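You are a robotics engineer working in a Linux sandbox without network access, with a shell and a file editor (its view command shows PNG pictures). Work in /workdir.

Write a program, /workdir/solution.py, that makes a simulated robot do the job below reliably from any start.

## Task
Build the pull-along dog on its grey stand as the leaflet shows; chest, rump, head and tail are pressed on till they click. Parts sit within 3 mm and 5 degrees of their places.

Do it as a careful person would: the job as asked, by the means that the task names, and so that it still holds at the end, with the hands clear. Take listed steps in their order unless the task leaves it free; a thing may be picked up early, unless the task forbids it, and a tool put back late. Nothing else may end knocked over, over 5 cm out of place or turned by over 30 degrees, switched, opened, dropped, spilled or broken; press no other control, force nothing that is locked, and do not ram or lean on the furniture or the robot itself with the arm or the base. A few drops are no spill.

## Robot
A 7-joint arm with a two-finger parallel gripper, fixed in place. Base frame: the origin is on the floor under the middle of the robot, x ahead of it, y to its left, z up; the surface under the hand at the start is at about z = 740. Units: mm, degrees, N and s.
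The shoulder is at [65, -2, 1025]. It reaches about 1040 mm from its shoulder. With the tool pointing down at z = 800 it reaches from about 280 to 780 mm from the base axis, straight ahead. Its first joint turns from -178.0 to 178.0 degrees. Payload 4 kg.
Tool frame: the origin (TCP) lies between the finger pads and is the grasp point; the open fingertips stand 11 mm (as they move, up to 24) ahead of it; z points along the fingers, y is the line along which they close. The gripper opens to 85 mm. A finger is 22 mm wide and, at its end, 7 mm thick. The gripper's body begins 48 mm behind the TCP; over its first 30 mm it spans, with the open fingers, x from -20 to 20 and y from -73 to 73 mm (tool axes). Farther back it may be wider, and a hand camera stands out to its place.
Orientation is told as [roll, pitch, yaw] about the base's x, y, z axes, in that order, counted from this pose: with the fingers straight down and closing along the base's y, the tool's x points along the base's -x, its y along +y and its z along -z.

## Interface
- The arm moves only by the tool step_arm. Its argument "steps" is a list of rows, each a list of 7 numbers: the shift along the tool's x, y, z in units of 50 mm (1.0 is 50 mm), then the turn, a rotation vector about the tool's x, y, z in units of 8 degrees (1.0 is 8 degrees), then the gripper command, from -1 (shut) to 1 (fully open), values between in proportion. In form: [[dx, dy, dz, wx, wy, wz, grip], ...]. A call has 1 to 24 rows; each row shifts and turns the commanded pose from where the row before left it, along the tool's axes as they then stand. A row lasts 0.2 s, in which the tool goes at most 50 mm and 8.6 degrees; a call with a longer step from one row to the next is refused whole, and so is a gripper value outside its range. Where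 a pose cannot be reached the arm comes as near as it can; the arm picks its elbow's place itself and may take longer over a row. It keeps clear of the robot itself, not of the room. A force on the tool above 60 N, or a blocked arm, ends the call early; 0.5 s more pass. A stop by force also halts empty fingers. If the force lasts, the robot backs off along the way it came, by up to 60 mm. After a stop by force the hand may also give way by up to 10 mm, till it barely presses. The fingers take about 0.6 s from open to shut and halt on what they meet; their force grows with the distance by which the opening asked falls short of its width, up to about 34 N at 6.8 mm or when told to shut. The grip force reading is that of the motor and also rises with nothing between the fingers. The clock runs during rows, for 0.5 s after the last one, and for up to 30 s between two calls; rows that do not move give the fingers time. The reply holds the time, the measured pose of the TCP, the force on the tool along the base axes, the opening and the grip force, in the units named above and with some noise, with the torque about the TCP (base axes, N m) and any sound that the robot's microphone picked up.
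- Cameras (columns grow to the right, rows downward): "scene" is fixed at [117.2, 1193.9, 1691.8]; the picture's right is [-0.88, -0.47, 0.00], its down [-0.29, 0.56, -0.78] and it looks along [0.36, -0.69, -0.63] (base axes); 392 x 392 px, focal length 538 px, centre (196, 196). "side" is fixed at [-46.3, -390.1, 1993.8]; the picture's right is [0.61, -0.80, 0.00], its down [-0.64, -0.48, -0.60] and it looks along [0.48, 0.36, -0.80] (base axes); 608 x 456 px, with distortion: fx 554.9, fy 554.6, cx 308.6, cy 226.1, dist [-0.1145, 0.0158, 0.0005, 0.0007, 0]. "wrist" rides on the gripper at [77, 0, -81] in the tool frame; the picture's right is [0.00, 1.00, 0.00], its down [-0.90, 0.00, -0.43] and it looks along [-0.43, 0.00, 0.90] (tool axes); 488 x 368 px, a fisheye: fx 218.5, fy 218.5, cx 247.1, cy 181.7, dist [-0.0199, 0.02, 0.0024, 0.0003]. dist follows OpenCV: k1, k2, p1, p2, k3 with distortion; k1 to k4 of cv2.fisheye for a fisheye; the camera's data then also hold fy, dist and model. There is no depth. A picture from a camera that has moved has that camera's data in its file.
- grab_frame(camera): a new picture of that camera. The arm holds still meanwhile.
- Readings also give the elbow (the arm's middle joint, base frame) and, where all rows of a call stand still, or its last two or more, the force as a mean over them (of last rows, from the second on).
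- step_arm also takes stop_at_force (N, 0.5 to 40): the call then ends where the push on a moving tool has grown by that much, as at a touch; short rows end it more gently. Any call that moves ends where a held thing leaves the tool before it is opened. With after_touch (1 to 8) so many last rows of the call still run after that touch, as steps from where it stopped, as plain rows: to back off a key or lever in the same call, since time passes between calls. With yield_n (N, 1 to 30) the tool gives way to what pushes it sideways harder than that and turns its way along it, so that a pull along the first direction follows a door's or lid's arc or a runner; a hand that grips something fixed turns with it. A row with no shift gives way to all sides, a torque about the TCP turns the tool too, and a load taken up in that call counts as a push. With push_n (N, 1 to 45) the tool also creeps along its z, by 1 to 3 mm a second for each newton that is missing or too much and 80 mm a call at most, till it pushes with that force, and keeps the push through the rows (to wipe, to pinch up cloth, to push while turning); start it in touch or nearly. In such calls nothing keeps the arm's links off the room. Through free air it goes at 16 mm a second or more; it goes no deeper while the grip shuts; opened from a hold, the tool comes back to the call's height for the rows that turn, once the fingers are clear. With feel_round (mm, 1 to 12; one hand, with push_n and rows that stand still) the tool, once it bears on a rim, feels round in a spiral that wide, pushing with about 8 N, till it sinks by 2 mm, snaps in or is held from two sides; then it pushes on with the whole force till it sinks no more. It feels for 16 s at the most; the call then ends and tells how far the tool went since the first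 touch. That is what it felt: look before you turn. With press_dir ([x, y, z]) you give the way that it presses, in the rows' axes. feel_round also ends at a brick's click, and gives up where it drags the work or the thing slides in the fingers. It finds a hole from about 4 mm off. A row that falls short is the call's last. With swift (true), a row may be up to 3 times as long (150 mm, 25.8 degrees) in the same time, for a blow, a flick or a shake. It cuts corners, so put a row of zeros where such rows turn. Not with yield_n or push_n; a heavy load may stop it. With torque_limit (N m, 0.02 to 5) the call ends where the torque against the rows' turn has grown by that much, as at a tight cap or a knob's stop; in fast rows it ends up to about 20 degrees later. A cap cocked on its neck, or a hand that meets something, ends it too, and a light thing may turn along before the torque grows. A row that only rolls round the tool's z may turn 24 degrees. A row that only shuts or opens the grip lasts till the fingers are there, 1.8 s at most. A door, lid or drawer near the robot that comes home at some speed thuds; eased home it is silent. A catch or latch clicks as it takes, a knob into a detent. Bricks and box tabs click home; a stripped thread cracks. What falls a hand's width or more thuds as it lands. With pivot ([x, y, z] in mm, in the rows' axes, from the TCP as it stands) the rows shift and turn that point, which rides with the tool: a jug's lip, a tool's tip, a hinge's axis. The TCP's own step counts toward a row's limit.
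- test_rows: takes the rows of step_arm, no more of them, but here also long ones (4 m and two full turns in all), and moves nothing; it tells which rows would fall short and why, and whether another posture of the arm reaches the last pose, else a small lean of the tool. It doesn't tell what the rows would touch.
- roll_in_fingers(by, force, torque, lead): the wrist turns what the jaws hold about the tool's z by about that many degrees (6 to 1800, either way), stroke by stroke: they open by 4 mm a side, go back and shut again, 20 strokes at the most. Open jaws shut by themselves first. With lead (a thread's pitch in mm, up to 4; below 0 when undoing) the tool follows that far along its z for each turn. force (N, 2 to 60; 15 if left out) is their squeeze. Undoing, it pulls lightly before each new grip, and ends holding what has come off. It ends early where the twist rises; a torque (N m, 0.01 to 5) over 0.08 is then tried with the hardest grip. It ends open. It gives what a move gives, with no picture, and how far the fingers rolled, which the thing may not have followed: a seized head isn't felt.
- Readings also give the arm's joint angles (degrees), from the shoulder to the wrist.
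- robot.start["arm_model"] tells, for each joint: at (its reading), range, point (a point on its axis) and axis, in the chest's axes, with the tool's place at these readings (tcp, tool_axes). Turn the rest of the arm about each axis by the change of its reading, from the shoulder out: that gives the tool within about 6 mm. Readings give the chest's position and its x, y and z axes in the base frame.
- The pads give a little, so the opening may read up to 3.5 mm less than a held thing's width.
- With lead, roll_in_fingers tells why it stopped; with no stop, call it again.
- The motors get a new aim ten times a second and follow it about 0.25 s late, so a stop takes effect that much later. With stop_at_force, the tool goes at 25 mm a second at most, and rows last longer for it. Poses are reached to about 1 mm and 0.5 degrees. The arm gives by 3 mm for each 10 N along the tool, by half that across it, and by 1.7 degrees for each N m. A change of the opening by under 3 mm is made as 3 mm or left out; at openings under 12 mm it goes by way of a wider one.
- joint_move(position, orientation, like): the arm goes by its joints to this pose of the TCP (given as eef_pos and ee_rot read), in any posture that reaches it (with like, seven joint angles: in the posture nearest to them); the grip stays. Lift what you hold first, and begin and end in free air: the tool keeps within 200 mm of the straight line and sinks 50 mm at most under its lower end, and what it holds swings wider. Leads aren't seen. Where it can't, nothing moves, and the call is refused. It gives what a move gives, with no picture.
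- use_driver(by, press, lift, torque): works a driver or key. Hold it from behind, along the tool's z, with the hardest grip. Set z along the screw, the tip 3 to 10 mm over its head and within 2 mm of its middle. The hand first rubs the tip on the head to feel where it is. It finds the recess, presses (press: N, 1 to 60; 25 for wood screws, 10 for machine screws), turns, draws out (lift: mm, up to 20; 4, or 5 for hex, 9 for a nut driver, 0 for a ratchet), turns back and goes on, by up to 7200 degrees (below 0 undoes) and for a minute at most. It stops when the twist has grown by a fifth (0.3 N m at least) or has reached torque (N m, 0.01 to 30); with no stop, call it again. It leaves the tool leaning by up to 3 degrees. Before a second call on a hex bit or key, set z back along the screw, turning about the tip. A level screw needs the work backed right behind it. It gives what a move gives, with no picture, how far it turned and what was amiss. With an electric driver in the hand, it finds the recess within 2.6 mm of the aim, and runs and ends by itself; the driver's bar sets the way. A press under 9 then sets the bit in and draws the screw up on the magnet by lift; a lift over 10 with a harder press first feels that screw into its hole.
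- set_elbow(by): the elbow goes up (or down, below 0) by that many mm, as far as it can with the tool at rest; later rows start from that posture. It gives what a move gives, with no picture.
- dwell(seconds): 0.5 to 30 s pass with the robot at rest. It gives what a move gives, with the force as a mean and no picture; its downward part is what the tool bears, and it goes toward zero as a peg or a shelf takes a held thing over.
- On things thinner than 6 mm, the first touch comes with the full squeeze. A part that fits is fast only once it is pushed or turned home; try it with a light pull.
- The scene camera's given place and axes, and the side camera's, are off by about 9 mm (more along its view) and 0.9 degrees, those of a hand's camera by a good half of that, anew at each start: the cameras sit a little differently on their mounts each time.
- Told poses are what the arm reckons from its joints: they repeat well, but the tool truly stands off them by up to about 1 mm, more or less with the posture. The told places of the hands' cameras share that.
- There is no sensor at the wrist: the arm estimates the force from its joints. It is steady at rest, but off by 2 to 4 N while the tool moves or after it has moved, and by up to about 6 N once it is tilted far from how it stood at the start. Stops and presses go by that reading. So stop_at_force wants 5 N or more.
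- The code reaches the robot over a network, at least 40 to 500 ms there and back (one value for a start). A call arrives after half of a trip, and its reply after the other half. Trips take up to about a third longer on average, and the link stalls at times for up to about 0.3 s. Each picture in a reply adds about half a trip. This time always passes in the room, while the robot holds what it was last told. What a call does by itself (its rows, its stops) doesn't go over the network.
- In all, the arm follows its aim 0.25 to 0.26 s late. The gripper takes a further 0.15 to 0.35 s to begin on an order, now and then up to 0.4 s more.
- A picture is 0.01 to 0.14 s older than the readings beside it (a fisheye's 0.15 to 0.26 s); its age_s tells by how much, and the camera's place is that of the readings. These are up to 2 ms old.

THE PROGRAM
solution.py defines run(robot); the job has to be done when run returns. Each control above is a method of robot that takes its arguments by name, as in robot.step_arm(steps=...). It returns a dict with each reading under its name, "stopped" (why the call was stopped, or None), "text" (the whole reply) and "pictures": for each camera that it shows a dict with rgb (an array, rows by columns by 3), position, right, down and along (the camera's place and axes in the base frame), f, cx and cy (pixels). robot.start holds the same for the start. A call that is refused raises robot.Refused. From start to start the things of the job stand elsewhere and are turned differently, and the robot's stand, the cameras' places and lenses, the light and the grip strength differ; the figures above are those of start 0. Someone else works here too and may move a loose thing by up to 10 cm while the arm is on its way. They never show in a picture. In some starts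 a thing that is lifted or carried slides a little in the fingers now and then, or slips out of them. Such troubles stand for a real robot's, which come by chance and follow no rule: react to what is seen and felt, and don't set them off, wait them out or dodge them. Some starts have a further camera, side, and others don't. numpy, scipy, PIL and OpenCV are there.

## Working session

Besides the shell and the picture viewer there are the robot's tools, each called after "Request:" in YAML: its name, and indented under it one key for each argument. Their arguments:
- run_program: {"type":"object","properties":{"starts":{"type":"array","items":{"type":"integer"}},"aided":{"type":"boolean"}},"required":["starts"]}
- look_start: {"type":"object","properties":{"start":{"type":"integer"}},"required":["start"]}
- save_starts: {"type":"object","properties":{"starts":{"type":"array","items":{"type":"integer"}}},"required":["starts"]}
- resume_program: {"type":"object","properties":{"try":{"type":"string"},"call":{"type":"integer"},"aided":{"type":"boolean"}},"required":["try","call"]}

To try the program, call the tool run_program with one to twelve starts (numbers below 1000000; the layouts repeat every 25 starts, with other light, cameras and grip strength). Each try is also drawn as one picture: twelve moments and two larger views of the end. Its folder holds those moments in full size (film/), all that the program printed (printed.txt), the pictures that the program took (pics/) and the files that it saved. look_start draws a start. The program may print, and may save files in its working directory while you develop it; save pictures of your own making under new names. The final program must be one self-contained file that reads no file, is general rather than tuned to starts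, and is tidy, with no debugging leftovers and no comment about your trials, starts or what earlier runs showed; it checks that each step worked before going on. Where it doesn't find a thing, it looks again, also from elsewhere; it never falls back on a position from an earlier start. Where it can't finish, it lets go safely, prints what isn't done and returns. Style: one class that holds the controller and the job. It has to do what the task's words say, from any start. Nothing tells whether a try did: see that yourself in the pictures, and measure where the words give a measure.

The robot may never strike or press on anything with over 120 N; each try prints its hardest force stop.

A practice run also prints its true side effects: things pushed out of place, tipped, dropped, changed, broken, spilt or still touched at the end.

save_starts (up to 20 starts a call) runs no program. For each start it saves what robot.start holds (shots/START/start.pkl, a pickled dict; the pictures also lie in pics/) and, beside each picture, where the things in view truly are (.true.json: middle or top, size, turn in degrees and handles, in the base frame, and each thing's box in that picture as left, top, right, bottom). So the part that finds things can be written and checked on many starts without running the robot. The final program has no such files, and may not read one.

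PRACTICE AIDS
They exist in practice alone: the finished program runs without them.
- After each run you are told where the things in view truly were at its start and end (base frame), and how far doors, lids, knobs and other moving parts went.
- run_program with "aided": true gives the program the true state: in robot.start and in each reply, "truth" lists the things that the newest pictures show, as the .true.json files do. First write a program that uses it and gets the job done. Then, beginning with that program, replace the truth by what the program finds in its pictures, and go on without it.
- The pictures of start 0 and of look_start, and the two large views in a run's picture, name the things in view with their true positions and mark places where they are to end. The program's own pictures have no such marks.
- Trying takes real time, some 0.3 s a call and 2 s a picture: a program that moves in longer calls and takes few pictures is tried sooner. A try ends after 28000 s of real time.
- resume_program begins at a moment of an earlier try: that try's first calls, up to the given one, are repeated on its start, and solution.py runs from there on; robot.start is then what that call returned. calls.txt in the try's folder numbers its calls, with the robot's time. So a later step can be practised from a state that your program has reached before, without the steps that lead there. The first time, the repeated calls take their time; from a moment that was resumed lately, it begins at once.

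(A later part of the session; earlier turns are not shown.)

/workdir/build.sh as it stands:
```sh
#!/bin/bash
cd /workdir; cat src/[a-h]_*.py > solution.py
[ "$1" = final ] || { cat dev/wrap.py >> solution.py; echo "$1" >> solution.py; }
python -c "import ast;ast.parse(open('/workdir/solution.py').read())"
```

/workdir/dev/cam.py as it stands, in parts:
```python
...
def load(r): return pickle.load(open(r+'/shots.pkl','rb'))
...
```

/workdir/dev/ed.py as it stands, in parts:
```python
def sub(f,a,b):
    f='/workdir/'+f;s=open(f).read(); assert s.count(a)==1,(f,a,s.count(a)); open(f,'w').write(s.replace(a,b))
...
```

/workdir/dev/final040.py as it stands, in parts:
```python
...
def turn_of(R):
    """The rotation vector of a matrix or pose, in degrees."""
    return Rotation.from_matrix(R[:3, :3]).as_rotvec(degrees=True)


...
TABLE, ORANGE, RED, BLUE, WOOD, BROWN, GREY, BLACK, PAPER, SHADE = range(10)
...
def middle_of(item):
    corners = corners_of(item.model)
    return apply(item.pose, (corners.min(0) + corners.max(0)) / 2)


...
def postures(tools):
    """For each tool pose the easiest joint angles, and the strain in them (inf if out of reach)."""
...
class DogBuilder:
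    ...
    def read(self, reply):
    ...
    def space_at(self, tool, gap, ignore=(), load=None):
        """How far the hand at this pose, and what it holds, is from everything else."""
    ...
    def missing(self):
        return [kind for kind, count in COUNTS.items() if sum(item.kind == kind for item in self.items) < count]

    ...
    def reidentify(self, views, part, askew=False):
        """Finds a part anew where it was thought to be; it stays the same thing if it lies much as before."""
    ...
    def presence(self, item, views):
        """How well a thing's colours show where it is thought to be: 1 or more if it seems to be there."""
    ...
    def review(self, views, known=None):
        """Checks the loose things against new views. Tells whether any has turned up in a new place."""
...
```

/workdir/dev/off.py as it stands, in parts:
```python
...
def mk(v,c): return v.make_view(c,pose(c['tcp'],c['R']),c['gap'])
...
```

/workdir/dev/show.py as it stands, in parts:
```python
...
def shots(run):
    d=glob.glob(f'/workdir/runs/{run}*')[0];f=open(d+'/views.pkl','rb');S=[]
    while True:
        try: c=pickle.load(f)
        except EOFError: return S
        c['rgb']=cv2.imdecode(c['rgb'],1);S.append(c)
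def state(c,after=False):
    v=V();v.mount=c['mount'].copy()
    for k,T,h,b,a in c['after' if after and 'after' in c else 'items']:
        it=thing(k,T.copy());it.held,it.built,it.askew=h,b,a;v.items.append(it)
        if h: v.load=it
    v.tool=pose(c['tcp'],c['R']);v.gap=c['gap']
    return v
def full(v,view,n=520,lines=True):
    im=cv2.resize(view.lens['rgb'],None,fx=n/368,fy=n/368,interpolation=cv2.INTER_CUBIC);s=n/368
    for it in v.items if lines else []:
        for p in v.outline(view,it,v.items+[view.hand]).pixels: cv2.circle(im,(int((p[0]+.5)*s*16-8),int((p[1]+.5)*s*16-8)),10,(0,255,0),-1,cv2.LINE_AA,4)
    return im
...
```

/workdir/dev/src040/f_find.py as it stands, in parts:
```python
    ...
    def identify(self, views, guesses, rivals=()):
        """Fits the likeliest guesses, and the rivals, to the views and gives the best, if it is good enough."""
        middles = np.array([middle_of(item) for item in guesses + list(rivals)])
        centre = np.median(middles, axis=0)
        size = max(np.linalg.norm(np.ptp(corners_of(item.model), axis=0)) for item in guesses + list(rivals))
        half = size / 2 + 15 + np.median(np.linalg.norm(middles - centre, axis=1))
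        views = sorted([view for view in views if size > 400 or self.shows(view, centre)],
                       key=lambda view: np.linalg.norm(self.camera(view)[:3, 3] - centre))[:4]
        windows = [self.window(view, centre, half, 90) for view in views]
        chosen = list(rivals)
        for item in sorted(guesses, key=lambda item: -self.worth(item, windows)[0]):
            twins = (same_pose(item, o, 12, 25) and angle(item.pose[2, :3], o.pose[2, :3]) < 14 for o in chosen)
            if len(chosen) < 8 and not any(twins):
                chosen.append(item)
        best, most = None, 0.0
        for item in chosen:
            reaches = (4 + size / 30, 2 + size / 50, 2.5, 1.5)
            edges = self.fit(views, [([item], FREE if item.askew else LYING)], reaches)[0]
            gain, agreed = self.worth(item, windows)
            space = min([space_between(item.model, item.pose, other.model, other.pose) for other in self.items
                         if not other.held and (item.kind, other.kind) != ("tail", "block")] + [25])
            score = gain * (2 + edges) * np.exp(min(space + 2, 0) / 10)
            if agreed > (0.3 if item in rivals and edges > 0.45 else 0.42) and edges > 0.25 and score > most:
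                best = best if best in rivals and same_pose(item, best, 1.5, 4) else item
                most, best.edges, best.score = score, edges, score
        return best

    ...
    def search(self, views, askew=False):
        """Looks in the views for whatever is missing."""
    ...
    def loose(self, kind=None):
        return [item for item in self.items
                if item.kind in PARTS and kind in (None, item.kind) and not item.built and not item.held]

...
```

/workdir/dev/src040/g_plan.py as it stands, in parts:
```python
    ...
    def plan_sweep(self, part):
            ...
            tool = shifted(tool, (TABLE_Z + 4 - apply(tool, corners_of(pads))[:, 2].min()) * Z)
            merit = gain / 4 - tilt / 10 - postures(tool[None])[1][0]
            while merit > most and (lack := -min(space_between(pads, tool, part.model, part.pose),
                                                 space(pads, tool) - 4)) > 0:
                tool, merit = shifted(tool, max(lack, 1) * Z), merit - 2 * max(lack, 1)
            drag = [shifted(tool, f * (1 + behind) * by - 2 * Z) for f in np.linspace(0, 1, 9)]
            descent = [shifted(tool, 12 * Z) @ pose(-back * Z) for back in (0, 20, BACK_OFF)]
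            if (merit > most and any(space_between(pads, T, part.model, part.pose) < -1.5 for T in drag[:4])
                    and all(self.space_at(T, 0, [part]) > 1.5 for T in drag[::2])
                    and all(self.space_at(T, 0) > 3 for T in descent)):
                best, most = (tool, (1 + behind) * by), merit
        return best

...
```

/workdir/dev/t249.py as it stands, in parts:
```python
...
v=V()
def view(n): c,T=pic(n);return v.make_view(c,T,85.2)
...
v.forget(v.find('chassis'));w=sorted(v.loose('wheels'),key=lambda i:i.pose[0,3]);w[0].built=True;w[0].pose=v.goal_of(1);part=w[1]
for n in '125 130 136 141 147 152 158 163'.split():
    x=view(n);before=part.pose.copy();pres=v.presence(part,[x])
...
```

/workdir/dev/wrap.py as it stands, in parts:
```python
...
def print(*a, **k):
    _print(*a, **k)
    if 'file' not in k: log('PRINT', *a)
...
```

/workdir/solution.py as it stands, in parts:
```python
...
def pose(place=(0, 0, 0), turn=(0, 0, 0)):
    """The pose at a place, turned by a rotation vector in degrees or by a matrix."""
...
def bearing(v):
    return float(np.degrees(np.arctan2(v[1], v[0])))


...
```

```bash
cd /workdir && python - <<'E'
s=open('dev/t249.py').read()
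s=s[:s.index("for n in '125")]+'''
print([(i.kind,middle_of(i).round()) for i in v.items],v.mount[:3,3],turn_of(v.mount))
ow,of=V.worth,V.fit
for n in '125 130 136 141'.split():
    x=view(n);pres=v.presence(part,[x]);L=[]
    def fit(s,views,groups,*a,**k):
        r=of(s,views,groups,*a,**k);L.append([len(views),round(r[0],2),middle_of(groups[0][0][0]).round(1)]);return r
    def worth(item,w):
        r=ow(item,w)
        if L and len(L[-1])==3: L[-1].append(np.round(r,2))
        return r
    V.fit=fit;V.worth=staticmethod(worth)
    found=v.reidentify([x],part)
    V.fit=of;V.worth=staticmethod(ow)
    print(n,'pres %.2f'%pres,'found',found is not None,'same',found is part,*L[:3])
    r=v.review([x],found);print('   review',r,v.missing())
    if part not in v.items and found is None: v.items.append(part)
    part=found or part
cv2.imwrite('/workdir/dev/m.png',np.hstack([full(v,x,400),cv2.resize((np.dstack([x.shares[RED],x.shares[WOOD],x.shares[BROWN]])*255).astype(np.uint8),None,fx=400/368,fy=400/368)])[...,::-1])
'''
open('dev/t249.py','w').write(s)
E
python dev/t249.py
```

```text
[('stand', array([600., 145., 760.])), ('leaflet', array([912.,  63., 873.])), ('chest', array([ 608., -108.,  760.])), ('rump', array([442.,  61., 762.])), ('head', array([742., 199., 761.])), ('wheels', array([601., 205., 782.])), ('wheels', array([786., 401., 762.])), ('collar', array([708., 592., 745.])), ('block', array([ 752., -187.,  765.])), ('tail', array([ 765., -236.,  811.])), ('ear', array([751.,  88., 746.])), ('ear', array([766., -47., 746.]))] [ 1.43  0.45 -0.05] [-0.52  0.24  0.45]
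125 pres 2.42 found False same False [0, 0.0, array([785.8, 400.9, 762.2]), array([0., 1.])] [0, 0.0, array([783.5, 402.1, 762. ]), array([0., 1.])] [0, 0.0, array([785.9, 401.5, 762. ]), array([0., 1.])]
   review True ['chassis']
130 pres 1.82 found False same False [0, 0.0, array([785.8, 400.9, 762.2]), array([0., 1.])] [0, 0.0, array([881.1, 848.2, 762. ]), array([0., 1.])] [0, 0.0, array([863.3, 553.7, 774. ]), array([0., 1.])]
   review False ['chassis']
136 pres 1.74 found False same False [0, 0.0, array([785.8, 400.9, 762.2]), array([0., 1.])] [0, 0.0, array([892.5, 835.8, 762. ]), array([0., 1.])] [0, 0.0, array([856.3, 510.1, 774. ]), array([0., 1.])]
   review False ['chassis']
141 pres 1.70 found False same False [0, 0.0, array([785.8, 400.9, 762.2]), array([0., 1.])] [0, 0.0, array([883.7, 824.1, 762. ]), array([0., 1.])] [0, 0.0, array([853.8, 508.1, 774. ]), array([0., 1.])]
   review False ['chassis']
```

View /workdir/dev/m.png

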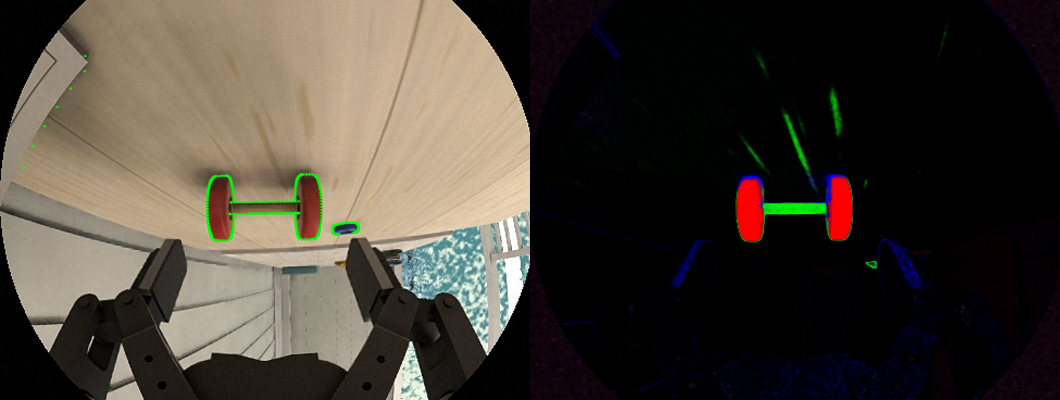

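```bash
cd /workdir && cat > dev/treid.py <<'E'
# replays every single-view reidentify of logged runs; writes results for comparison
import sys,re,glob,pickle
out=sys.argv[1];sys.argv=sys.argv[:1]
__name__='x'
exec(open('/workdir/dev/show.py').read())
from multiprocessing import Pool
def one(f):
    run=f.split('/')[3];S=shots(run);shot=None;R={}
    for l in open(f):
        m=re.search(r' shot (\d+)',l)
        if m: shot=int(m[1])
        m=re.search(r'reidentify \[v[ v]*\] (\w+)@\[(.*?)\]',l)
        if m and shot and 'reidentify [v] ' in l:
            c=S[shot];v=state(c);at=np.array(m[2].split(),float)
            if not v.loose(m[1]): continue
            p=min(v.loose(m[1]),key=lambda i:np.linalg.norm(middle_of(i)-at))
            r=v.reidentify([mk(v,c)],p)
            R[run,shot]=(m[1],r is p,None if r is None else middle_of(r),None if r is None else r.pose)
    return R
import multiprocessing as mp
R={}
for f in sorted(glob.glob('/workdir/runs/03[17]*/log.txt')): R.update(one(f))
pickle.dump(R,open(out,'wb'));print(len(R),'same',sum(r[1] for r in R.values()),'none',sum(r[2] is None for r in R.values()))
E
timeout 280 python dev/treid.py /tmp/old.pkl
python - <<'E'
exec(open('/workdir/dev/ed.py').read())
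sub('src/f_find.py','''        centre = np.median(middles, axis=0)
''','''        centre = middles[-1] if rivals else np.median(middles, axis=0)
''')
sub('src/f_find.py',"half = size / 2 + 15 + np.median(np.linalg.norm(middles - centre, axis=1))","half = size / 2 + 15 + min(np.median(np.linalg.norm(middles - centre, axis=1)), 70)")
sub('src/g_plan.py','''                    and all(self.space_at(T, 0, [part]) > 1.5 for T in drag[::2])
''','''                    and np.isfinite(postures(np.array(descent + drag))[1]).all()
                    and all(self.space_at(T, 0, [part]) > 1.5 for T in drag[::2])
''')
E
timeout 280 python dev/treid.py /tmp/new.pkl; python dev/t249.py | tail -8 | cut -c1-140
```

```text
272 same 256 none 1
272 same 256 none 1
125 pres 2.42 found True same True [1, 0.75, array([784.6, 399.3, 762.4]), array([6594.91,    0.85])] [1, 0.37, array([783.5, 399.6, 762.1])
   review False ['chassis']
130 pres 2.42 found True same True [1, 0.75, array([784.9, 399.3, 762.6]), array([6632.33,    0.88])] [1, 0.32, array([784.3, 400.9, 761.9])
   review False ['chassis']
136 pres 2.39 found True same True [1, 0.74, array([784.5, 399.2, 762.6]), array([6547.79,    0.89])] [1, 0.36, array([783.6, 399.3, 761.9])
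   review False ['chassis']
141 pres 2.37 found True same True [1, 0.78, array([784.7, 399.4, 762.8]), array([6588.09,    0.87])] [1, 0.33, array([783.7, 399.4, 762. ])
   review False ['chassis']
```

```bash
cd /workdir && python - <<'E'
import pickle,numpy as np
a,b=(pickle.load(open(f'/tmp/{n}.pkl','rb')) for n in ('old','new'))
for k in a:
    x,y=a[k],b[k]
    if x[1]!=y[1] or (x[2] is None)!=(y[2] is None) or x[2] is not None and np.linalg.norm(x[2]-y[2])>0.5: print(k,x[0],x[1],None if x[2] is None else x[2].round(1),'->',y[1],None if y[2] is None else y[2].round(1))
E
```

```text
('031_start202', 8) chassis False [455.1 296.6 755. ] -> False [440.4 287.  754.1]
```

```bash
cd /workdir && diff -r dev/src040 src; grep -m8 -E "chassis" runs/031_start202/log.txt | cut -c1-190; python dev/show.py 031_start202 8^ 8
```

```text
diff -r dev/src040/f_find.py src/f_find.py
93c93
<         centre = np.median(middles, axis=0)
---
>         centre = middles[-1] if rivals else np.median(middles, axis=0)
95c95
<         half = size / 2 + 15 + np.median(np.linalg.norm(middles - centre, axis=1))
---
>         half = size / 2 + 15 + min(np.median(np.linalg.norm(middles - centre, axis=1)), 70)
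diff -r dev/src040/g_plan.py src/g_plan.py
118a119
>                     and np.isfinite(postures(np.array(descent + drag))[1]).all()
[35 58s]   plan chassis@[491.7 364.1 754.3] e=0.70 w40 tip[-29   0   3] tilt 0>0 final=True 
[43 95s]   reidentify [v] chassis@[494.8 364.9 754.3] e=0.70 -> chassis@[455.1 296.6 755. ] e=0.37 0.5s
[43 95s] inspect chassis@[455.1 296.6 755. ] e=0.37
[56 118s]   reidentify [v v v] chassis@[453.5 291.8 754.9] e=0.37 -> chassis@[455.8 296.4 754.6] e=0.84 5.8s
[56 118s]   plan chassis@[455.8 296.4 754.6] e=0.84 w40 tip[29  0  3] tilt 0>0 final=True 
[61 132s]   reidentify [v v v v] chassis@[455.7 296.4 754.6] e=0.85 -> chassis@[455.7 296.4 754.6] e=0.85 1.2s
[61 132s] take chassis@[455.7 296.4 754.6] e=0.85 T[29  0 25] 40.00
[83 164s]    seat chassis 0.4
```

View /workdir/dev/m.png

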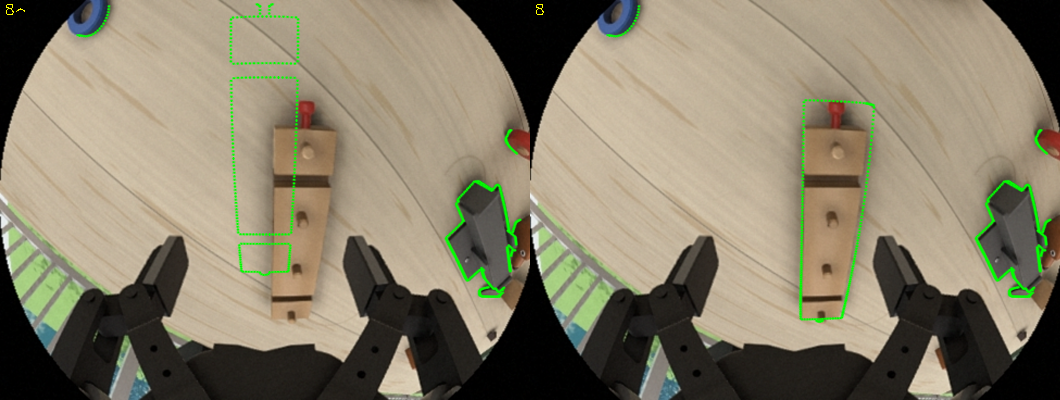

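```bash
cd /workdir && python - <<'E'
import sys
sys.argv=sys.argv[:1]
__name__='x'
exec(open('/workdir/dev/show.py').read())
S=shots('031_start202');v=state(S[8]);p=v.loose('chassis')[0]
r=v.reidentify([mk(v,S[8])],p);print('first',middle_of(r),round(r.edges,2),'is the same thing:',r is p)
r=v.reidentify([mk(v,c) for c in S[9:12]],r,askew=True);print('inspected',middle_of(r),round(r.edges,2),round(bearing(r.pose[:3,0])),r.pose[2,:3])
w=state(S[12]).loose('chassis')[0];print('as gripped then',middle_of(w),round(bearing(w.pose[:3,0])))
E
./build.sh final; awk 'length>120' solution.py; grep -cE "pickle|truth|DROP|open\(" solution.py; cp solution.py dev/final041.py; rm -rf dev/src041; cp -r src dev/src041; md5sum solution.py
```

```text
first [440.37 287.01 754.12] 0.6 is the same thing: False
inspected [455.81 296.4  754.61] 0.84 42 [ 0. -0.  1.]
as gripped then [455.81 296.4  754.61] 42
0
70644a7802550b68ac54fb81702ce97f  solution.py
```

```bash
cd /workdir && cp dev/src040/f_find.py src/f_find.py && python - <<'E'
exec(open('/workdir/dev/ed.py').read())
sub('src/f_find.py','''        middles = np.array([middle_of(item) for item in guesses + list(rivals)])
''','''        guesses = [item for item in guesses  # a grazing view scatters them far along the table
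                   if all(np.linalg.norm(middle_of(item) - middle_of(rival)) < 120 for rival in rivals)]
        middles = np.array([middle_of(item) for item in guesses + list(rivals)])
''')
E
timeout 400 python dev/treid.py /tmp/new.pkl; python dev/t249.py | tail -8 | cut -c1-100; python - <<'E'
import pickle,numpy as np
a,b=(pickle.load(open(f'/tmp/{n}.pkl','rb')) for n in ('old','new'))
n=0
for k in a:
    x,y=a[k],b[k]
    if x[1]!=y[1] or (x[2] is None)!=(y[2] is None) or x[2] is not None and np.linalg.norm(x[2]-y[2])>0.5: n+=1;print(k,x[:3],'->',y[:3])
print('differences',n)
E
./build.sh final; awk 'length>120' solution.py; grep -cE "pickle|truth|DROP|open\(" solution.py; cp solution.py dev/final041.py; rm -rf dev/src041; cp -r src dev/src041; md5sum solution.py
```

```text
272 same 256 none 1
125 pres 2.42 found True same True [1, 0.75, array([784.6, 399.3, 762.4]), array([6931.45,    0.87])
   review False ['chassis']
130 pres 2.42 found True same True [1, 0.75, array([784.9, 399.3, 762.6]), array([6731.18,    0.87])
   review False ['chassis']
136 pres 2.39 found True same True [1, 0.74, array([784.5, 399.2, 762.6]), array([6759.17,    0.86])
   review False ['chassis']
141 pres 2.37 found True same True [1, 0.78, array([784.7, 399.4, 762.8]), array([6677.24,    0.85])
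   review False ['chassis']
differences 0
0
91346c00fc8e121b4a78f03efc2e8f12  solution.py
```

Request:
run_program:
  starts: [262,263,264,265,266,267,268,269,270,271,272,273]

```text
start 262: the program ran to its end; ended at 874 s after 438 calls; force stops 0; side effects: none; picture: runs/041_start262/film.png
truly, at the start (base frame, mm): toy chassis middle [604.0, 393.0, 755.0], turned -176.0 degrees; pair of toy wheels middle [654.0, 252.0, 762.0], turned -93.0 degrees; pair of toy wheels middle [749.0, 303.0, 762.0], turned -88.0 degrees; toy collar middle [704.0, 472.0, 745.0], turned 21.0 degrees; toy ear middle [643.0, -411.0, 746.0], turned -166.0 degrees; toy ear middle [788.0, -365.0, 746.0], turned -94.0 degrees; toy dog chest middle [467.0, -64.0, 760.0], turned -2.0 degrees; spotted toy rump middle [654.0, -105.0, 762.0], turned 90.0 degrees; toy dog head middle [513.0, 81.0, 761.0], turned -93.0 degrees; toy tail middle [687.0, -292.0, 811.0], turned -103.0 degrees
truly, at the end (base frame, mm): toy chassis middle [650.0, 54.0, 785.0], turned -90.0 degrees; pair of toy wheels middle [651.0, 105.0, 782.0], turned -90.0 degrees; pair of toy wheels middle [651.0, -15.0, 782.0], turned -90.0 degrees; toy collar middle [650.0, 113.0, 837.0], turned 98.0 degrees; toy ear middle [665.0, 109.0, 870.0], turned 88.0 degrees; toy ear middle [635.0, 109.0, 870.0], turned -90.0 degrees; toy dog chest middle [650.0, 93.0, 823.0], turned -90.0 degrees; spotted toy rump middle [651.0, -3.0, 810.0], turned -90.0 degrees; toy dog head middle [650.0, 134.0, 863.0], turned -90.0 degrees; toy tail middle [651.0, -21.0, 853.0], turned 119.0 degrees; peg block middle [697.0, -243.0, 765.0], turned -103.0 degrees; pull-along dog leaflet middle [915.0,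 -54.0, 873.0], turned -75.0 degrees
The dog is built.

start 263: the program ran to its end; ended at 883 s after 443 calls; force stops 0; side effects: none; picture: runs/041_start263/film.png
truly, at the start (base frame, mm): toy chassis middle [401.0, 219.0, 755.0], turned 173.0 degrees; pair of toy wheels middle [599.0, 318.0, 762.0], turned -114.0 degrees; pair of toy wheels middle [556.0, 436.0, 762.0], turned -60.0 degrees; toy collar middle [415.0, 289.0, 745.0], turned 7.0 degrees; toy ear middle [506.0, -286.0, 746.0], turned 136.0 degrees; toy ear middle [475.0, -126.0, 746.0], turned -113.0 degrees; toy dog chest middle [498.0, 91.0, 760.0], turned 121.0 degrees; spotted toy rump middle [377.0, -227.0, 762.0], turned -179.0 degrees; toy dog head middle [651.0, -14.0, 761.0], turned -59.0 degrees; toy tail middle [793.0, -249.0, 811.0], turned -84.0 degrees
truly, at the end (base frame, mm): toy chassis middle [600.0, 154.0, 785.0], turned -91.0 degrees; pair of toy wheels middle [602.0, 205.0, 782.0], turned -91.0 degrees; pair of toy wheels middle [600.0, 85.0, 782.0], turned -90.0 degrees; toy collar middle [601.0, 213.0, 837.0], turned -126.0 degrees; toy ear middle [616.0, 209.0, 870.0], turned 90.0 degrees; toy ear middle [586.0, 209.0, 870.0], turned -92.0 degrees; toy dog chest middle [601.0, 193.0, 823.0], turned -91.0 degrees; spotted toy rump middle [599.0, 97.0, 810.0], turned -91.0 degrees; toy dog head middle [601.0, 234.0, 863.0], turned -91.0 degrees; toy tail middle [599.0, 79.0, 853.0], turned 63.0 degrees; pull-along dog leaflet middle [866.0, 164.0, 873.0], turned -104.0 degrees
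The dog is built.

start 264: the program ran to its end; ended at 1229 s after 627 calls; force stops 0; side effects: none; picture: runs/041_start264/film.png
truly, at the start (base frame, mm): toy chassis middle [439.0, 150.0, 755.0], turned 89.0 degrees; pair of toy wheels middle [722.0, 222.0, 762.0], turned -92.0 degrees; pair of toy wheels middle [567.0, 189.0, 762.0], turned -80.0 degrees; toy collar middle [743.0, 320.0, 745.0], turned -130.0 degrees; toy ear middle [740.0, -262.0, 746.0], turned 174.0 degrees; toy ear middle [553.0, 8.0, 747.0], turned 154.0 degrees; toy dog chest middle [768.0, -453.0, 760.0], turned 82.0 degrees; spotted toy rump middle [447.0, -219.0, 762.0], turned -169.0 degrees; toy dog head middle [581.0, -135.0, 761.0], turned 168.0 degrees; toy tail middle [570.0, -425.0, 811.0], turned -99.0 degrees; pull-along dog leaflet middle [892.0, 38.0, 873.0], turned -89.0 degrees; peg block middle [578.0, -376.0, 765.0], turned -99.0 degrees
truly, at the end (base frame, mm): toy chassis middle [600.0, 54.0, 785.0], turned -90.0 degrees; pair of toy wheels middle [601.0, -14.0, 782.0], turned -90.0 degrees; pair of toy wheels middle [601.0, 105.0, 782.0], turned -90.0 degrees; toy collar middle [601.0, 112.0, 837.0], turned -53.0 degrees; toy ear middle [616.0, 109.0, 870.0], turned 90.0 degrees; toy ear middle [585.0, 109.0, 870.0], turned -89.0 degrees; toy dog chest middle [600.0, 93.0, 823.0], turned -90.0 degrees; spotted toy rump middle [600.0, -3.0, 810.0], turned -90.0 degrees; toy dog head middle [600.0, 134.0, 863.0], turned -89.0 degrees; toy tail middle [600.0, -21.0, 853.0], turned -56.0 degrees; pull-along dog leaflet middle [892.0, 38.0, 873.0], turned -89.0 degrees
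Setback: the fingers did not close rightly on the chest
Setback: the ear slipped out of the fingers
Setback: the ear slipped out of the fingers
The dog is built.

start 265: the program ran to its end; ended at 867 s after 465 calls; force stops 0; side effects: none; picture: runs/041_start265/film.png
truly, at the start (base frame, mm): toy chassis middle [552.0, 455.0, 755.0], turned 91.0 degrees; pair of toy wheels middle [711.0, 158.0, 762.0], turned -98.0 degrees; pair of toy wheels middle [642.0, 245.0, 762.0], turned -119.0 degrees; toy collar middle [542.0, 242.0, 745.0], turned -105.0 degrees; toy ear middle [681.0, 23.0, 767.0], turned 27.0 degrees; toy ear middle [756.0, -156.0, 746.0], turned -23.0 degrees; toy dog chest middle [394.0, -226.0, 760.0], turned -146.0 degrees; spotted toy rump middle [699.0, -387.0, 762.0], turned 107.0 degrees; toy dog head middle [626.0, -163.0, 761.0], turned -6.0 degrees; toy tail middle [790.0, -367.0, 811.0], turned -84.0 degrees
truly, at the end (base frame, mm): toy chassis middle [650.0, 54.0, 785.0], turned -90.0 degrees; pair of toy wheels middle [651.0, -15.0, 782.0], turned -90.0 degrees; pair of toy wheels middle [650.0, 105.0, 782.0], turned -90.0 degrees; toy collar middle [651.0, 113.0, 837.0], turned 134.0 degrees; toy ear middle [666.0, 109.0, 870.0], turned 92.0 degrees; toy ear middle [635.0, 109.0, 870.0], turned -90.0 degrees; toy dog chest middle [651.0, 93.0, 823.0], turned -90.0 degrees; spotted toy rump middle [650.0, -3.0, 810.0], turned -90.0 degrees; toy dog head middle [651.0, 134.0, 863.0], turned -89.0 degrees; toy tail middle [650.0, -21.0, 853.0], turned 4.0 degrees
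The dog is built.

start 266: the program ran to its end; ended at 659 s after 374 calls; force stops 0; side effects: none; picture: runs/041_start266/film.png
truly, at the start (base frame, mm): toy chassis middle [403.0, 407.0, 755.0], turned -63.0 degrees; pair of toy wheels middle [607.0, 326.0, 762.0], turned -89.0 degrees; pair of toy wheels middle [664.0, 468.0, 762.0], turned -78.0 degrees; toy collar middle [723.0, 282.0, 745.0], turned 159.0 degrees; toy ear middle [601.0, -196.0, 746.0], turned 139.0 degrees; toy ear middle [540.0, -114.0, 746.0], turned -11.0 degrees; toy dog chest middle [545.0, 32.0, 760.0], turned 147.0 degrees; spotted toy rump middle [511.0, 189.0, 762.0], turned 75.0 degrees; toy dog head middle [743.0, 28.0, 761.0], turned 28.0 degrees; toy tail middle [751.0, -184.0, 811.0], turned -106.0 degrees
truly, at the end (base frame, mm): toy chassis middle [650.0, 154.0, 785.0], turned -90.0 degrees; pair of toy wheels middle [650.0, 205.0, 782.0], turned -90.0 degrees; pair of toy wheels middle [651.0, 86.0, 782.0], turned -90.0 degrees; toy collar middle [651.0, 213.0, 837.0], turned 103.0 degrees; toy ear middle [666.0, 209.0, 870.0], turned 89.0 degrees; toy ear middle [635.0, 210.0, 870.0], turned -90.0 degrees; toy dog chest middle [650.0, 193.0, 823.0], turned -90.0 degrees; spotted toy rump middle [651.0, 97.0, 810.0], turned -90.0 degrees; toy dog head middle [651.0, 234.0, 863.0], turned -91.0 degrees; toy tail middle [651.0, 79.0, 853.0], turned 89.0 degrees
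The dog is built.

start 267: the program ran to its end; ended at 1096 s after 618 calls; force stops 0; side effects: none; picture: runs/041_start267/film.png
truly, at the start (base frame, mm): toy chassis middle [487.0, 219.0, 755.0], turned 173.0 degrees; pair of toy wheels middle [726.0, 137.0, 762.0], turned -77.0 degrees; pair of toy wheels middle [590.0, 363.0, 762.0], turned -97.0 degrees; toy collar middle [563.0, 452.0, 745.0], turned -129.0 degrees; toy ear middle [453.0, -38.0, 746.0], turned -164.0 degrees; toy ear middle [650.0, -173.0, 746.0], turned -105.0 degrees; toy dog chest middle [486.0, -184.0, 760.0], turned 131.0 degrees; spotted toy rump middle [490.0, -313.0, 762.0], turned -28.0 degrees; toy dog head middle [466.0, 85.0, 761.0], turned -2.0 degrees; toy tail middle [693.0, -388.0, 811.0], turned -115.0 degrees
truly, at the end (base frame, mm): toy chassis middle [600.0, 54.0, 785.0], turned -90.0 degrees; pair of toy wheels middle [600.0, 105.0, 782.0], turned -89.0 degrees; pair of toy wheels middle [600.0, -14.0, 782.0], turned -90.0 degrees; toy collar middle [600.0, 113.0, 837.0], turned 143.0 degrees; toy ear middle [584.0, 110.0, 870.0], turned -90.0 degrees; toy ear middle [615.0, 110.0, 870.0], turned 91.0 degrees; toy dog chest middle [600.0, 93.0, 823.0], turned -89.0 degrees; spotted toy rump middle [600.0, -3.0, 810.0], turned -89.0 degrees; toy dog head middle [599.0, 134.0, 863.0], turned -90.0 degrees; toy tail middle [601.0, -21.0, 853.0], turned 35.0 degrees; pull-along dog leaflet middle [901.0, 119.0, 873.0], turned -85.0 degrees
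Setback: the rump slipped out of the fingers
Setback: the rump slipped out of the fingers
The dog is built.

start 268: the program ran to its end; ended at 768 s after 437 calls; force stops 0; side effects: none; picture: runs/041_start268/film.png
truly, at the start (base frame, mm): toy chassis middle [453.0, 376.0, 755.0], turned 50.0 degrees; pair of toy wheels middle [673.0, 251.0, 762.0], turned -97.0 degrees; pair of toy wheels middle [616.0, 330.0, 762.0], turned -76.0 degrees; toy collar middle [755.0, 548.0, 745.0], turned 156.0 degrees; toy ear middle [726.0, -315.0, 746.0], turned 131.0 degrees; toy ear middle [667.0, 26.0, 746.0], turned -82.0 degrees; toy dog chest middle [546.0, 209.0, 760.0], turned 53.0 degrees; spotted toy rump middle [506.0, -106.0, 762.0], turned 169.0 degrees; toy dog head middle [729.0, 14.0, 761.0], turned -82.0 degrees; toy tail middle [559.0, -340.0, 811.0], turned -77.0 degrees
truly, at the end (base frame, mm): toy chassis middle [600.0, 104.0, 785.0], turned -91.0 degrees; pair of toy wheels middle [601.0, 155.0, 782.0], turned -91.0 degrees; pair of toy wheels middle [599.0, 35.0, 782.0], turned -91.0 degrees; toy collar middle [601.0, 163.0, 837.0], turned 61.0 degrees; toy ear middle [616.0, 159.0, 870.0], turned 88.0 degrees; toy ear middle [586.0, 159.0, 870.0], turned -91.0 degrees; toy dog chest middle [601.0, 143.0, 823.0], turned -91.0 degrees; spotted toy rump middle [599.0, 47.0, 810.0], turned -91.0 degrees; toy dog head middle [601.0, 183.0, 863.0], turned -91.0 degrees; toy tail middle [599.0, 29.0, 853.0], turned 122.0 degrees; peg block middle [548.0, -291.0, 765.0], turned -77.0 degrees; pull-along dog leaflet middle [908.0, 128.0, 873.0], turned -88.0 degrees
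The dog is built.

start 269: the program ran to its end; ended at 1206 s after 734 calls; force stops 0; side effects: none; picture: runs/041_start269/film.png
truly, at the start (base frame, mm): toy chassis middle [454.0, -102.0, 755.0], turned 72.0 degrees; pair of toy wheels middle [701.0, -111.0, 762.0], turned -63.0 degrees; pair of toy wheels middle [718.0, 95.0, 762.0], turned -59.0 degrees; toy collar middle [636.0, 225.0, 745.0], turned 47.0 degrees; toy ear middle [626.0, -506.0, 746.0], turned -71.0 degrees; toy ear middle [584.0, -263.0, 768.0], turned -82.0 degrees; toy dog chest middle [525.0, -473.0, 760.0], turned 173.0 degrees; spotted toy rump middle [480.0, -330.0, 762.0], turned -39.0 degrees; toy dog head middle [728.0, -259.0, 761.0], turned -36.0 degrees; toy tail middle [759.0, -506.0, 811.0], turned -93.0 degrees
truly, at the end (base frame, mm): toy chassis middle [600.0, -196.0, 785.0], turned -90.0 degrees; pair of toy wheels middle [601.0, -145.0, 782.0], turned -90.0 degrees; pair of toy wheels middle [602.0, -265.0, 782.0], turned -90.0 degrees; toy collar middle [601.0, -138.0, 837.0], turned -14.0 degrees; toy ear middle [585.0, -141.0, 870.0], turned -90.0 degrees; toy ear middle [616.0, -141.0, 870.0], turned 88.0 degrees; toy dog chest middle [601.0, -157.0, 823.0], turned -90.0 degrees; spotted toy rump middle [600.0, -253.0, 810.0], turned -90.0 degrees; toy dog head middle [601.0, -117.0, 863.0], turned -90.0 degrees; toy tail middle [600.0, -271.0, 853.0], turned -22.0 degrees
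Setback: the chest slipped out of the fingers
Setback: the ear slipped out of the fingers
Setback: the tail did not go in
The dog is built.

start 270: the program ran to its end; ended at 968 s after 540 calls; force stops 0; side effects: none; picture: runs/041_start270/film.png
truly, at the start (base frame, mm): toy chassis middle [426.0, 272.0, 755.0], turned 133.0 degrees; pair of toy wheels middle [672.0, 195.0, 762.0], turned -104.0 degrees; pair of toy wheels middle [574.0, 364.0, 762.0], turned -57.0 degrees; toy collar middle [735.0, 98.0, 745.0], turned 31.0 degrees; toy ear middle [730.0, -440.0, 746.0], turned -154.0 degrees; toy ear middle [674.0, -60.0, 746.0], turned 162.0 degrees; toy dog chest middle [731.0, -209.0, 760.0], turned -116.0 degrees; spotted toy rump middle [601.0, -132.0, 762.0], turned -6.0 degrees; toy dog head middle [489.0, 24.0, 761.0], turned 17.0 degrees; toy tail middle [569.0, -389.0, 811.0], turned -103.0 degrees
truly, at the end (base frame, mm): toy chassis middle [600.0, 54.0, 785.0], turned -89.0 degrees; pair of toy wheels middle [600.0, 105.0, 782.0], turned -89.0 degrees; pair of toy wheels middle [601.0, -15.0, 782.0], turned -89.0 degrees; toy collar middle [599.0, 112.0, 837.0], turned 171.0 degrees; toy ear middle [615.0, 110.0, 870.0], turned 91.0 degrees; toy ear middle [584.0, 109.0, 871.0], turned -88.0 degrees; toy dog chest middle [599.0, 93.0, 823.0], turned -89.0 degrees; spotted toy rump middle [601.0, -3.0, 810.0], turned -89.0 degrees; toy dog head middle [599.0, 134.0, 863.0], turned -89.0 degrees; toy tail middle [601.0, -21.0, 853.0], turned 121.0 degrees; peg block middle [580.0, -341.0, 765.0], turned -103.0 degrees; pull-along dog leaflet middle [920.0, -17.0, 873.0], turned -91.0 degrees
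Setback: the collar shifted too far in the fingers
Setback: the collar shifted too far in the fingers
The dog is built.

start 271: the program ran to its end; ended at 716 s after 413 calls; force stops 0; side effects: none; picture: runs/041_start271/film.png
truly, at the start (base frame, mm): toy chassis middle [370.0, 311.0, 755.0], turned -110.0 degrees; pair of toy wheels middle [571.0, 389.0, 762.0], turned -53.0 degrees; pair of toy wheels middle [671.0, 405.0, 762.0], turned -69.0 degrees; toy collar middle [799.0, 368.0, 745.0], turned -25.0 degrees; toy ear middle [759.0, -201.0, 746.0], turned 158.0 degrees; toy ear middle [714.0, -105.0, 746.0], turned 94.0 degrees; toy dog chest middle [466.0, -213.0, 760.0], turned -61.0 degrees; spotted toy rump middle [715.0, 30.0, 762.0], turned -43.0 degrees; toy dog head middle [693.0, 200.0, 761.0], turned -57.0 degrees; toy tail middle [648.0, -235.0, 811.0], turned -55.0 degrees; peg block middle [619.0, -194.0, 765.0], turned -55.0 degrees
truly, at the end (base frame, mm): toy chassis middle [600.0, 154.0, 785.0], turned -90.0 degrees; pair of toy wheels middle [600.0, 205.0, 782.0], turned -90.0 degrees; pair of toy wheels middle [601.0, 85.0, 782.0], turned -90.0 degrees; toy collar middle [600.0, 213.0, 837.0], turned -110.0 degrees; toy ear middle [616.0, 210.0, 870.0], turned 91.0 degrees; toy ear middle [585.0, 209.0, 870.0], turned -90.0 degrees; toy dog chest middle [600.0, 193.0, 823.0], turned -90.0 degrees; spotted toy rump middle [600.0, 97.0, 810.0], turned -90.0 degrees; toy dog head middle [601.0, 234.0, 863.0], turned -91.0 degrees; toy tail middle [601.0, 79.0, 853.0], turned 120.0 degrees; peg block middle [619.0, -194.0, 765.0], turned -55.0 degrees
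The dog is built.

start 272: the program ran to its end; ended at 1043 s after 536 calls; force stops 0; side effects: none; picture: runs/041_start272/film.png
truly, at the start (base frame, mm): toy chassis middle [485.0, 108.0, 755.0], turned -155.0 degrees; pair of toy wheels middle [801.0, 106.0, 762.0], turned -93.0 degrees; pair of toy wheels middle [817.0, 207.0, 762.0], turned -99.0 degrees; toy collar middle [698.0, 284.0, 745.0], turned -159.0 degrees; toy ear middle [582.0, -370.0, 746.0], turned 141.0 degrees; toy ear middle [708.0, -130.0, 746.0], turned -95.0 degrees; toy dog chest middle [748.0, -11.0, 760.0], turned -141.0 degrees; spotted toy rump middle [633.0, -256.0, 762.0], turned -21.0 degrees; toy dog head middle [527.0, -69.0, 761.0], turned -9.0 degrees; toy tail middle [699.0, -425.0, 811.0], turned -124.0 degrees; peg block middle [728.0, -384.0, 765.0], turned -124.0 degrees
truly, at the end (base frame, mm): toy chassis middle [650.0, -46.0, 785.0], turned -90.0 degrees; pair of toy wheels middle [651.0, 5.0, 782.0], turned -91.0 degrees; pair of toy wheels middle [649.0, -115.0, 782.0], turned -91.0 degrees; toy collar middle [651.0, 13.0, 837.0], turned 126.0 degrees; toy ear middle [666.0, 9.0, 870.0], turned 91.0 degrees; toy ear middle [635.0, 10.0, 870.0], turned -90.0 degrees; toy dog chest middle [650.0, -7.0, 823.0], turned -90.0 degrees; spotted toy rump middle [650.0, -103.0, 810.0], turned -90.0 degrees; toy dog head middle [650.0, 34.0, 863.0], turned -90.0 degrees; toy tail middle [650.0, -121.0, 853.0], turned 175.0 degrees
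Setback: the ear slipped out of the fingers
The dog is built.

start 273: the program ran to its end; ended at 738 s after 425 calls; force stops 0; side effects: none; picture: runs/041_start273/film.png
truly, at the start (base frame, mm): toy chassis middle [393.0, 302.0, 755.0], turned -108.0 degrees; pair of toy wheels middle [638.0, 249.0, 762.0], turned -90.0 degrees; pair of toy wheels middle [669.0, 330.0, 762.0], turned -118.0 degrees; toy collar middle [723.0, 168.0, 745.0], turned 135.0 degrees; toy ear middle [665.0, -150.0, 746.0], turned -72.0 degrees; toy ear middle [510.0, -200.0, 746.0], turned -130.0 degrees; toy dog chest middle [729.0, -12.0, 760.0], turned -136.0 degrees; spotted toy rump middle [585.0, -320.0, 762.0], turned -85.0 degrees; toy dog head middle [536.0, -81.0, 761.0], turned -151.0 degrees; toy tail middle [716.0, -352.0, 811.0], turned -99.0 degrees
truly, at the end (base frame, mm): toy chassis middle [600.0, 104.0, 785.0], turned -90.0 degrees; pair of toy wheels middle [601.0, 155.0, 782.0], turned -91.0 degrees; pair of toy wheels middle [600.0, 35.0, 782.0], turned -91.0 degrees; toy collar middle [601.0, 163.0, 837.0], turned 58.0 degrees; toy ear middle [585.0, 160.0, 870.0], turned -92.0 degrees; toy ear middle [616.0, 159.0, 870.0], turned 90.0 degrees; toy dog chest middle [601.0, 143.0, 823.0], turned -90.0 degrees; spotted toy rump middle [600.0, 47.0, 810.0], turned -90.0 degrees; toy dog head middle [601.0, 184.0, 863.0], turned -91.0 degrees; toy tail middle [600.0, 29.0, 853.0], turned 120.0 degrees; pull-along dog leaflet middle [910.0, 91.0, 873.0], turned -93.0 degrees
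The dog is built.
```

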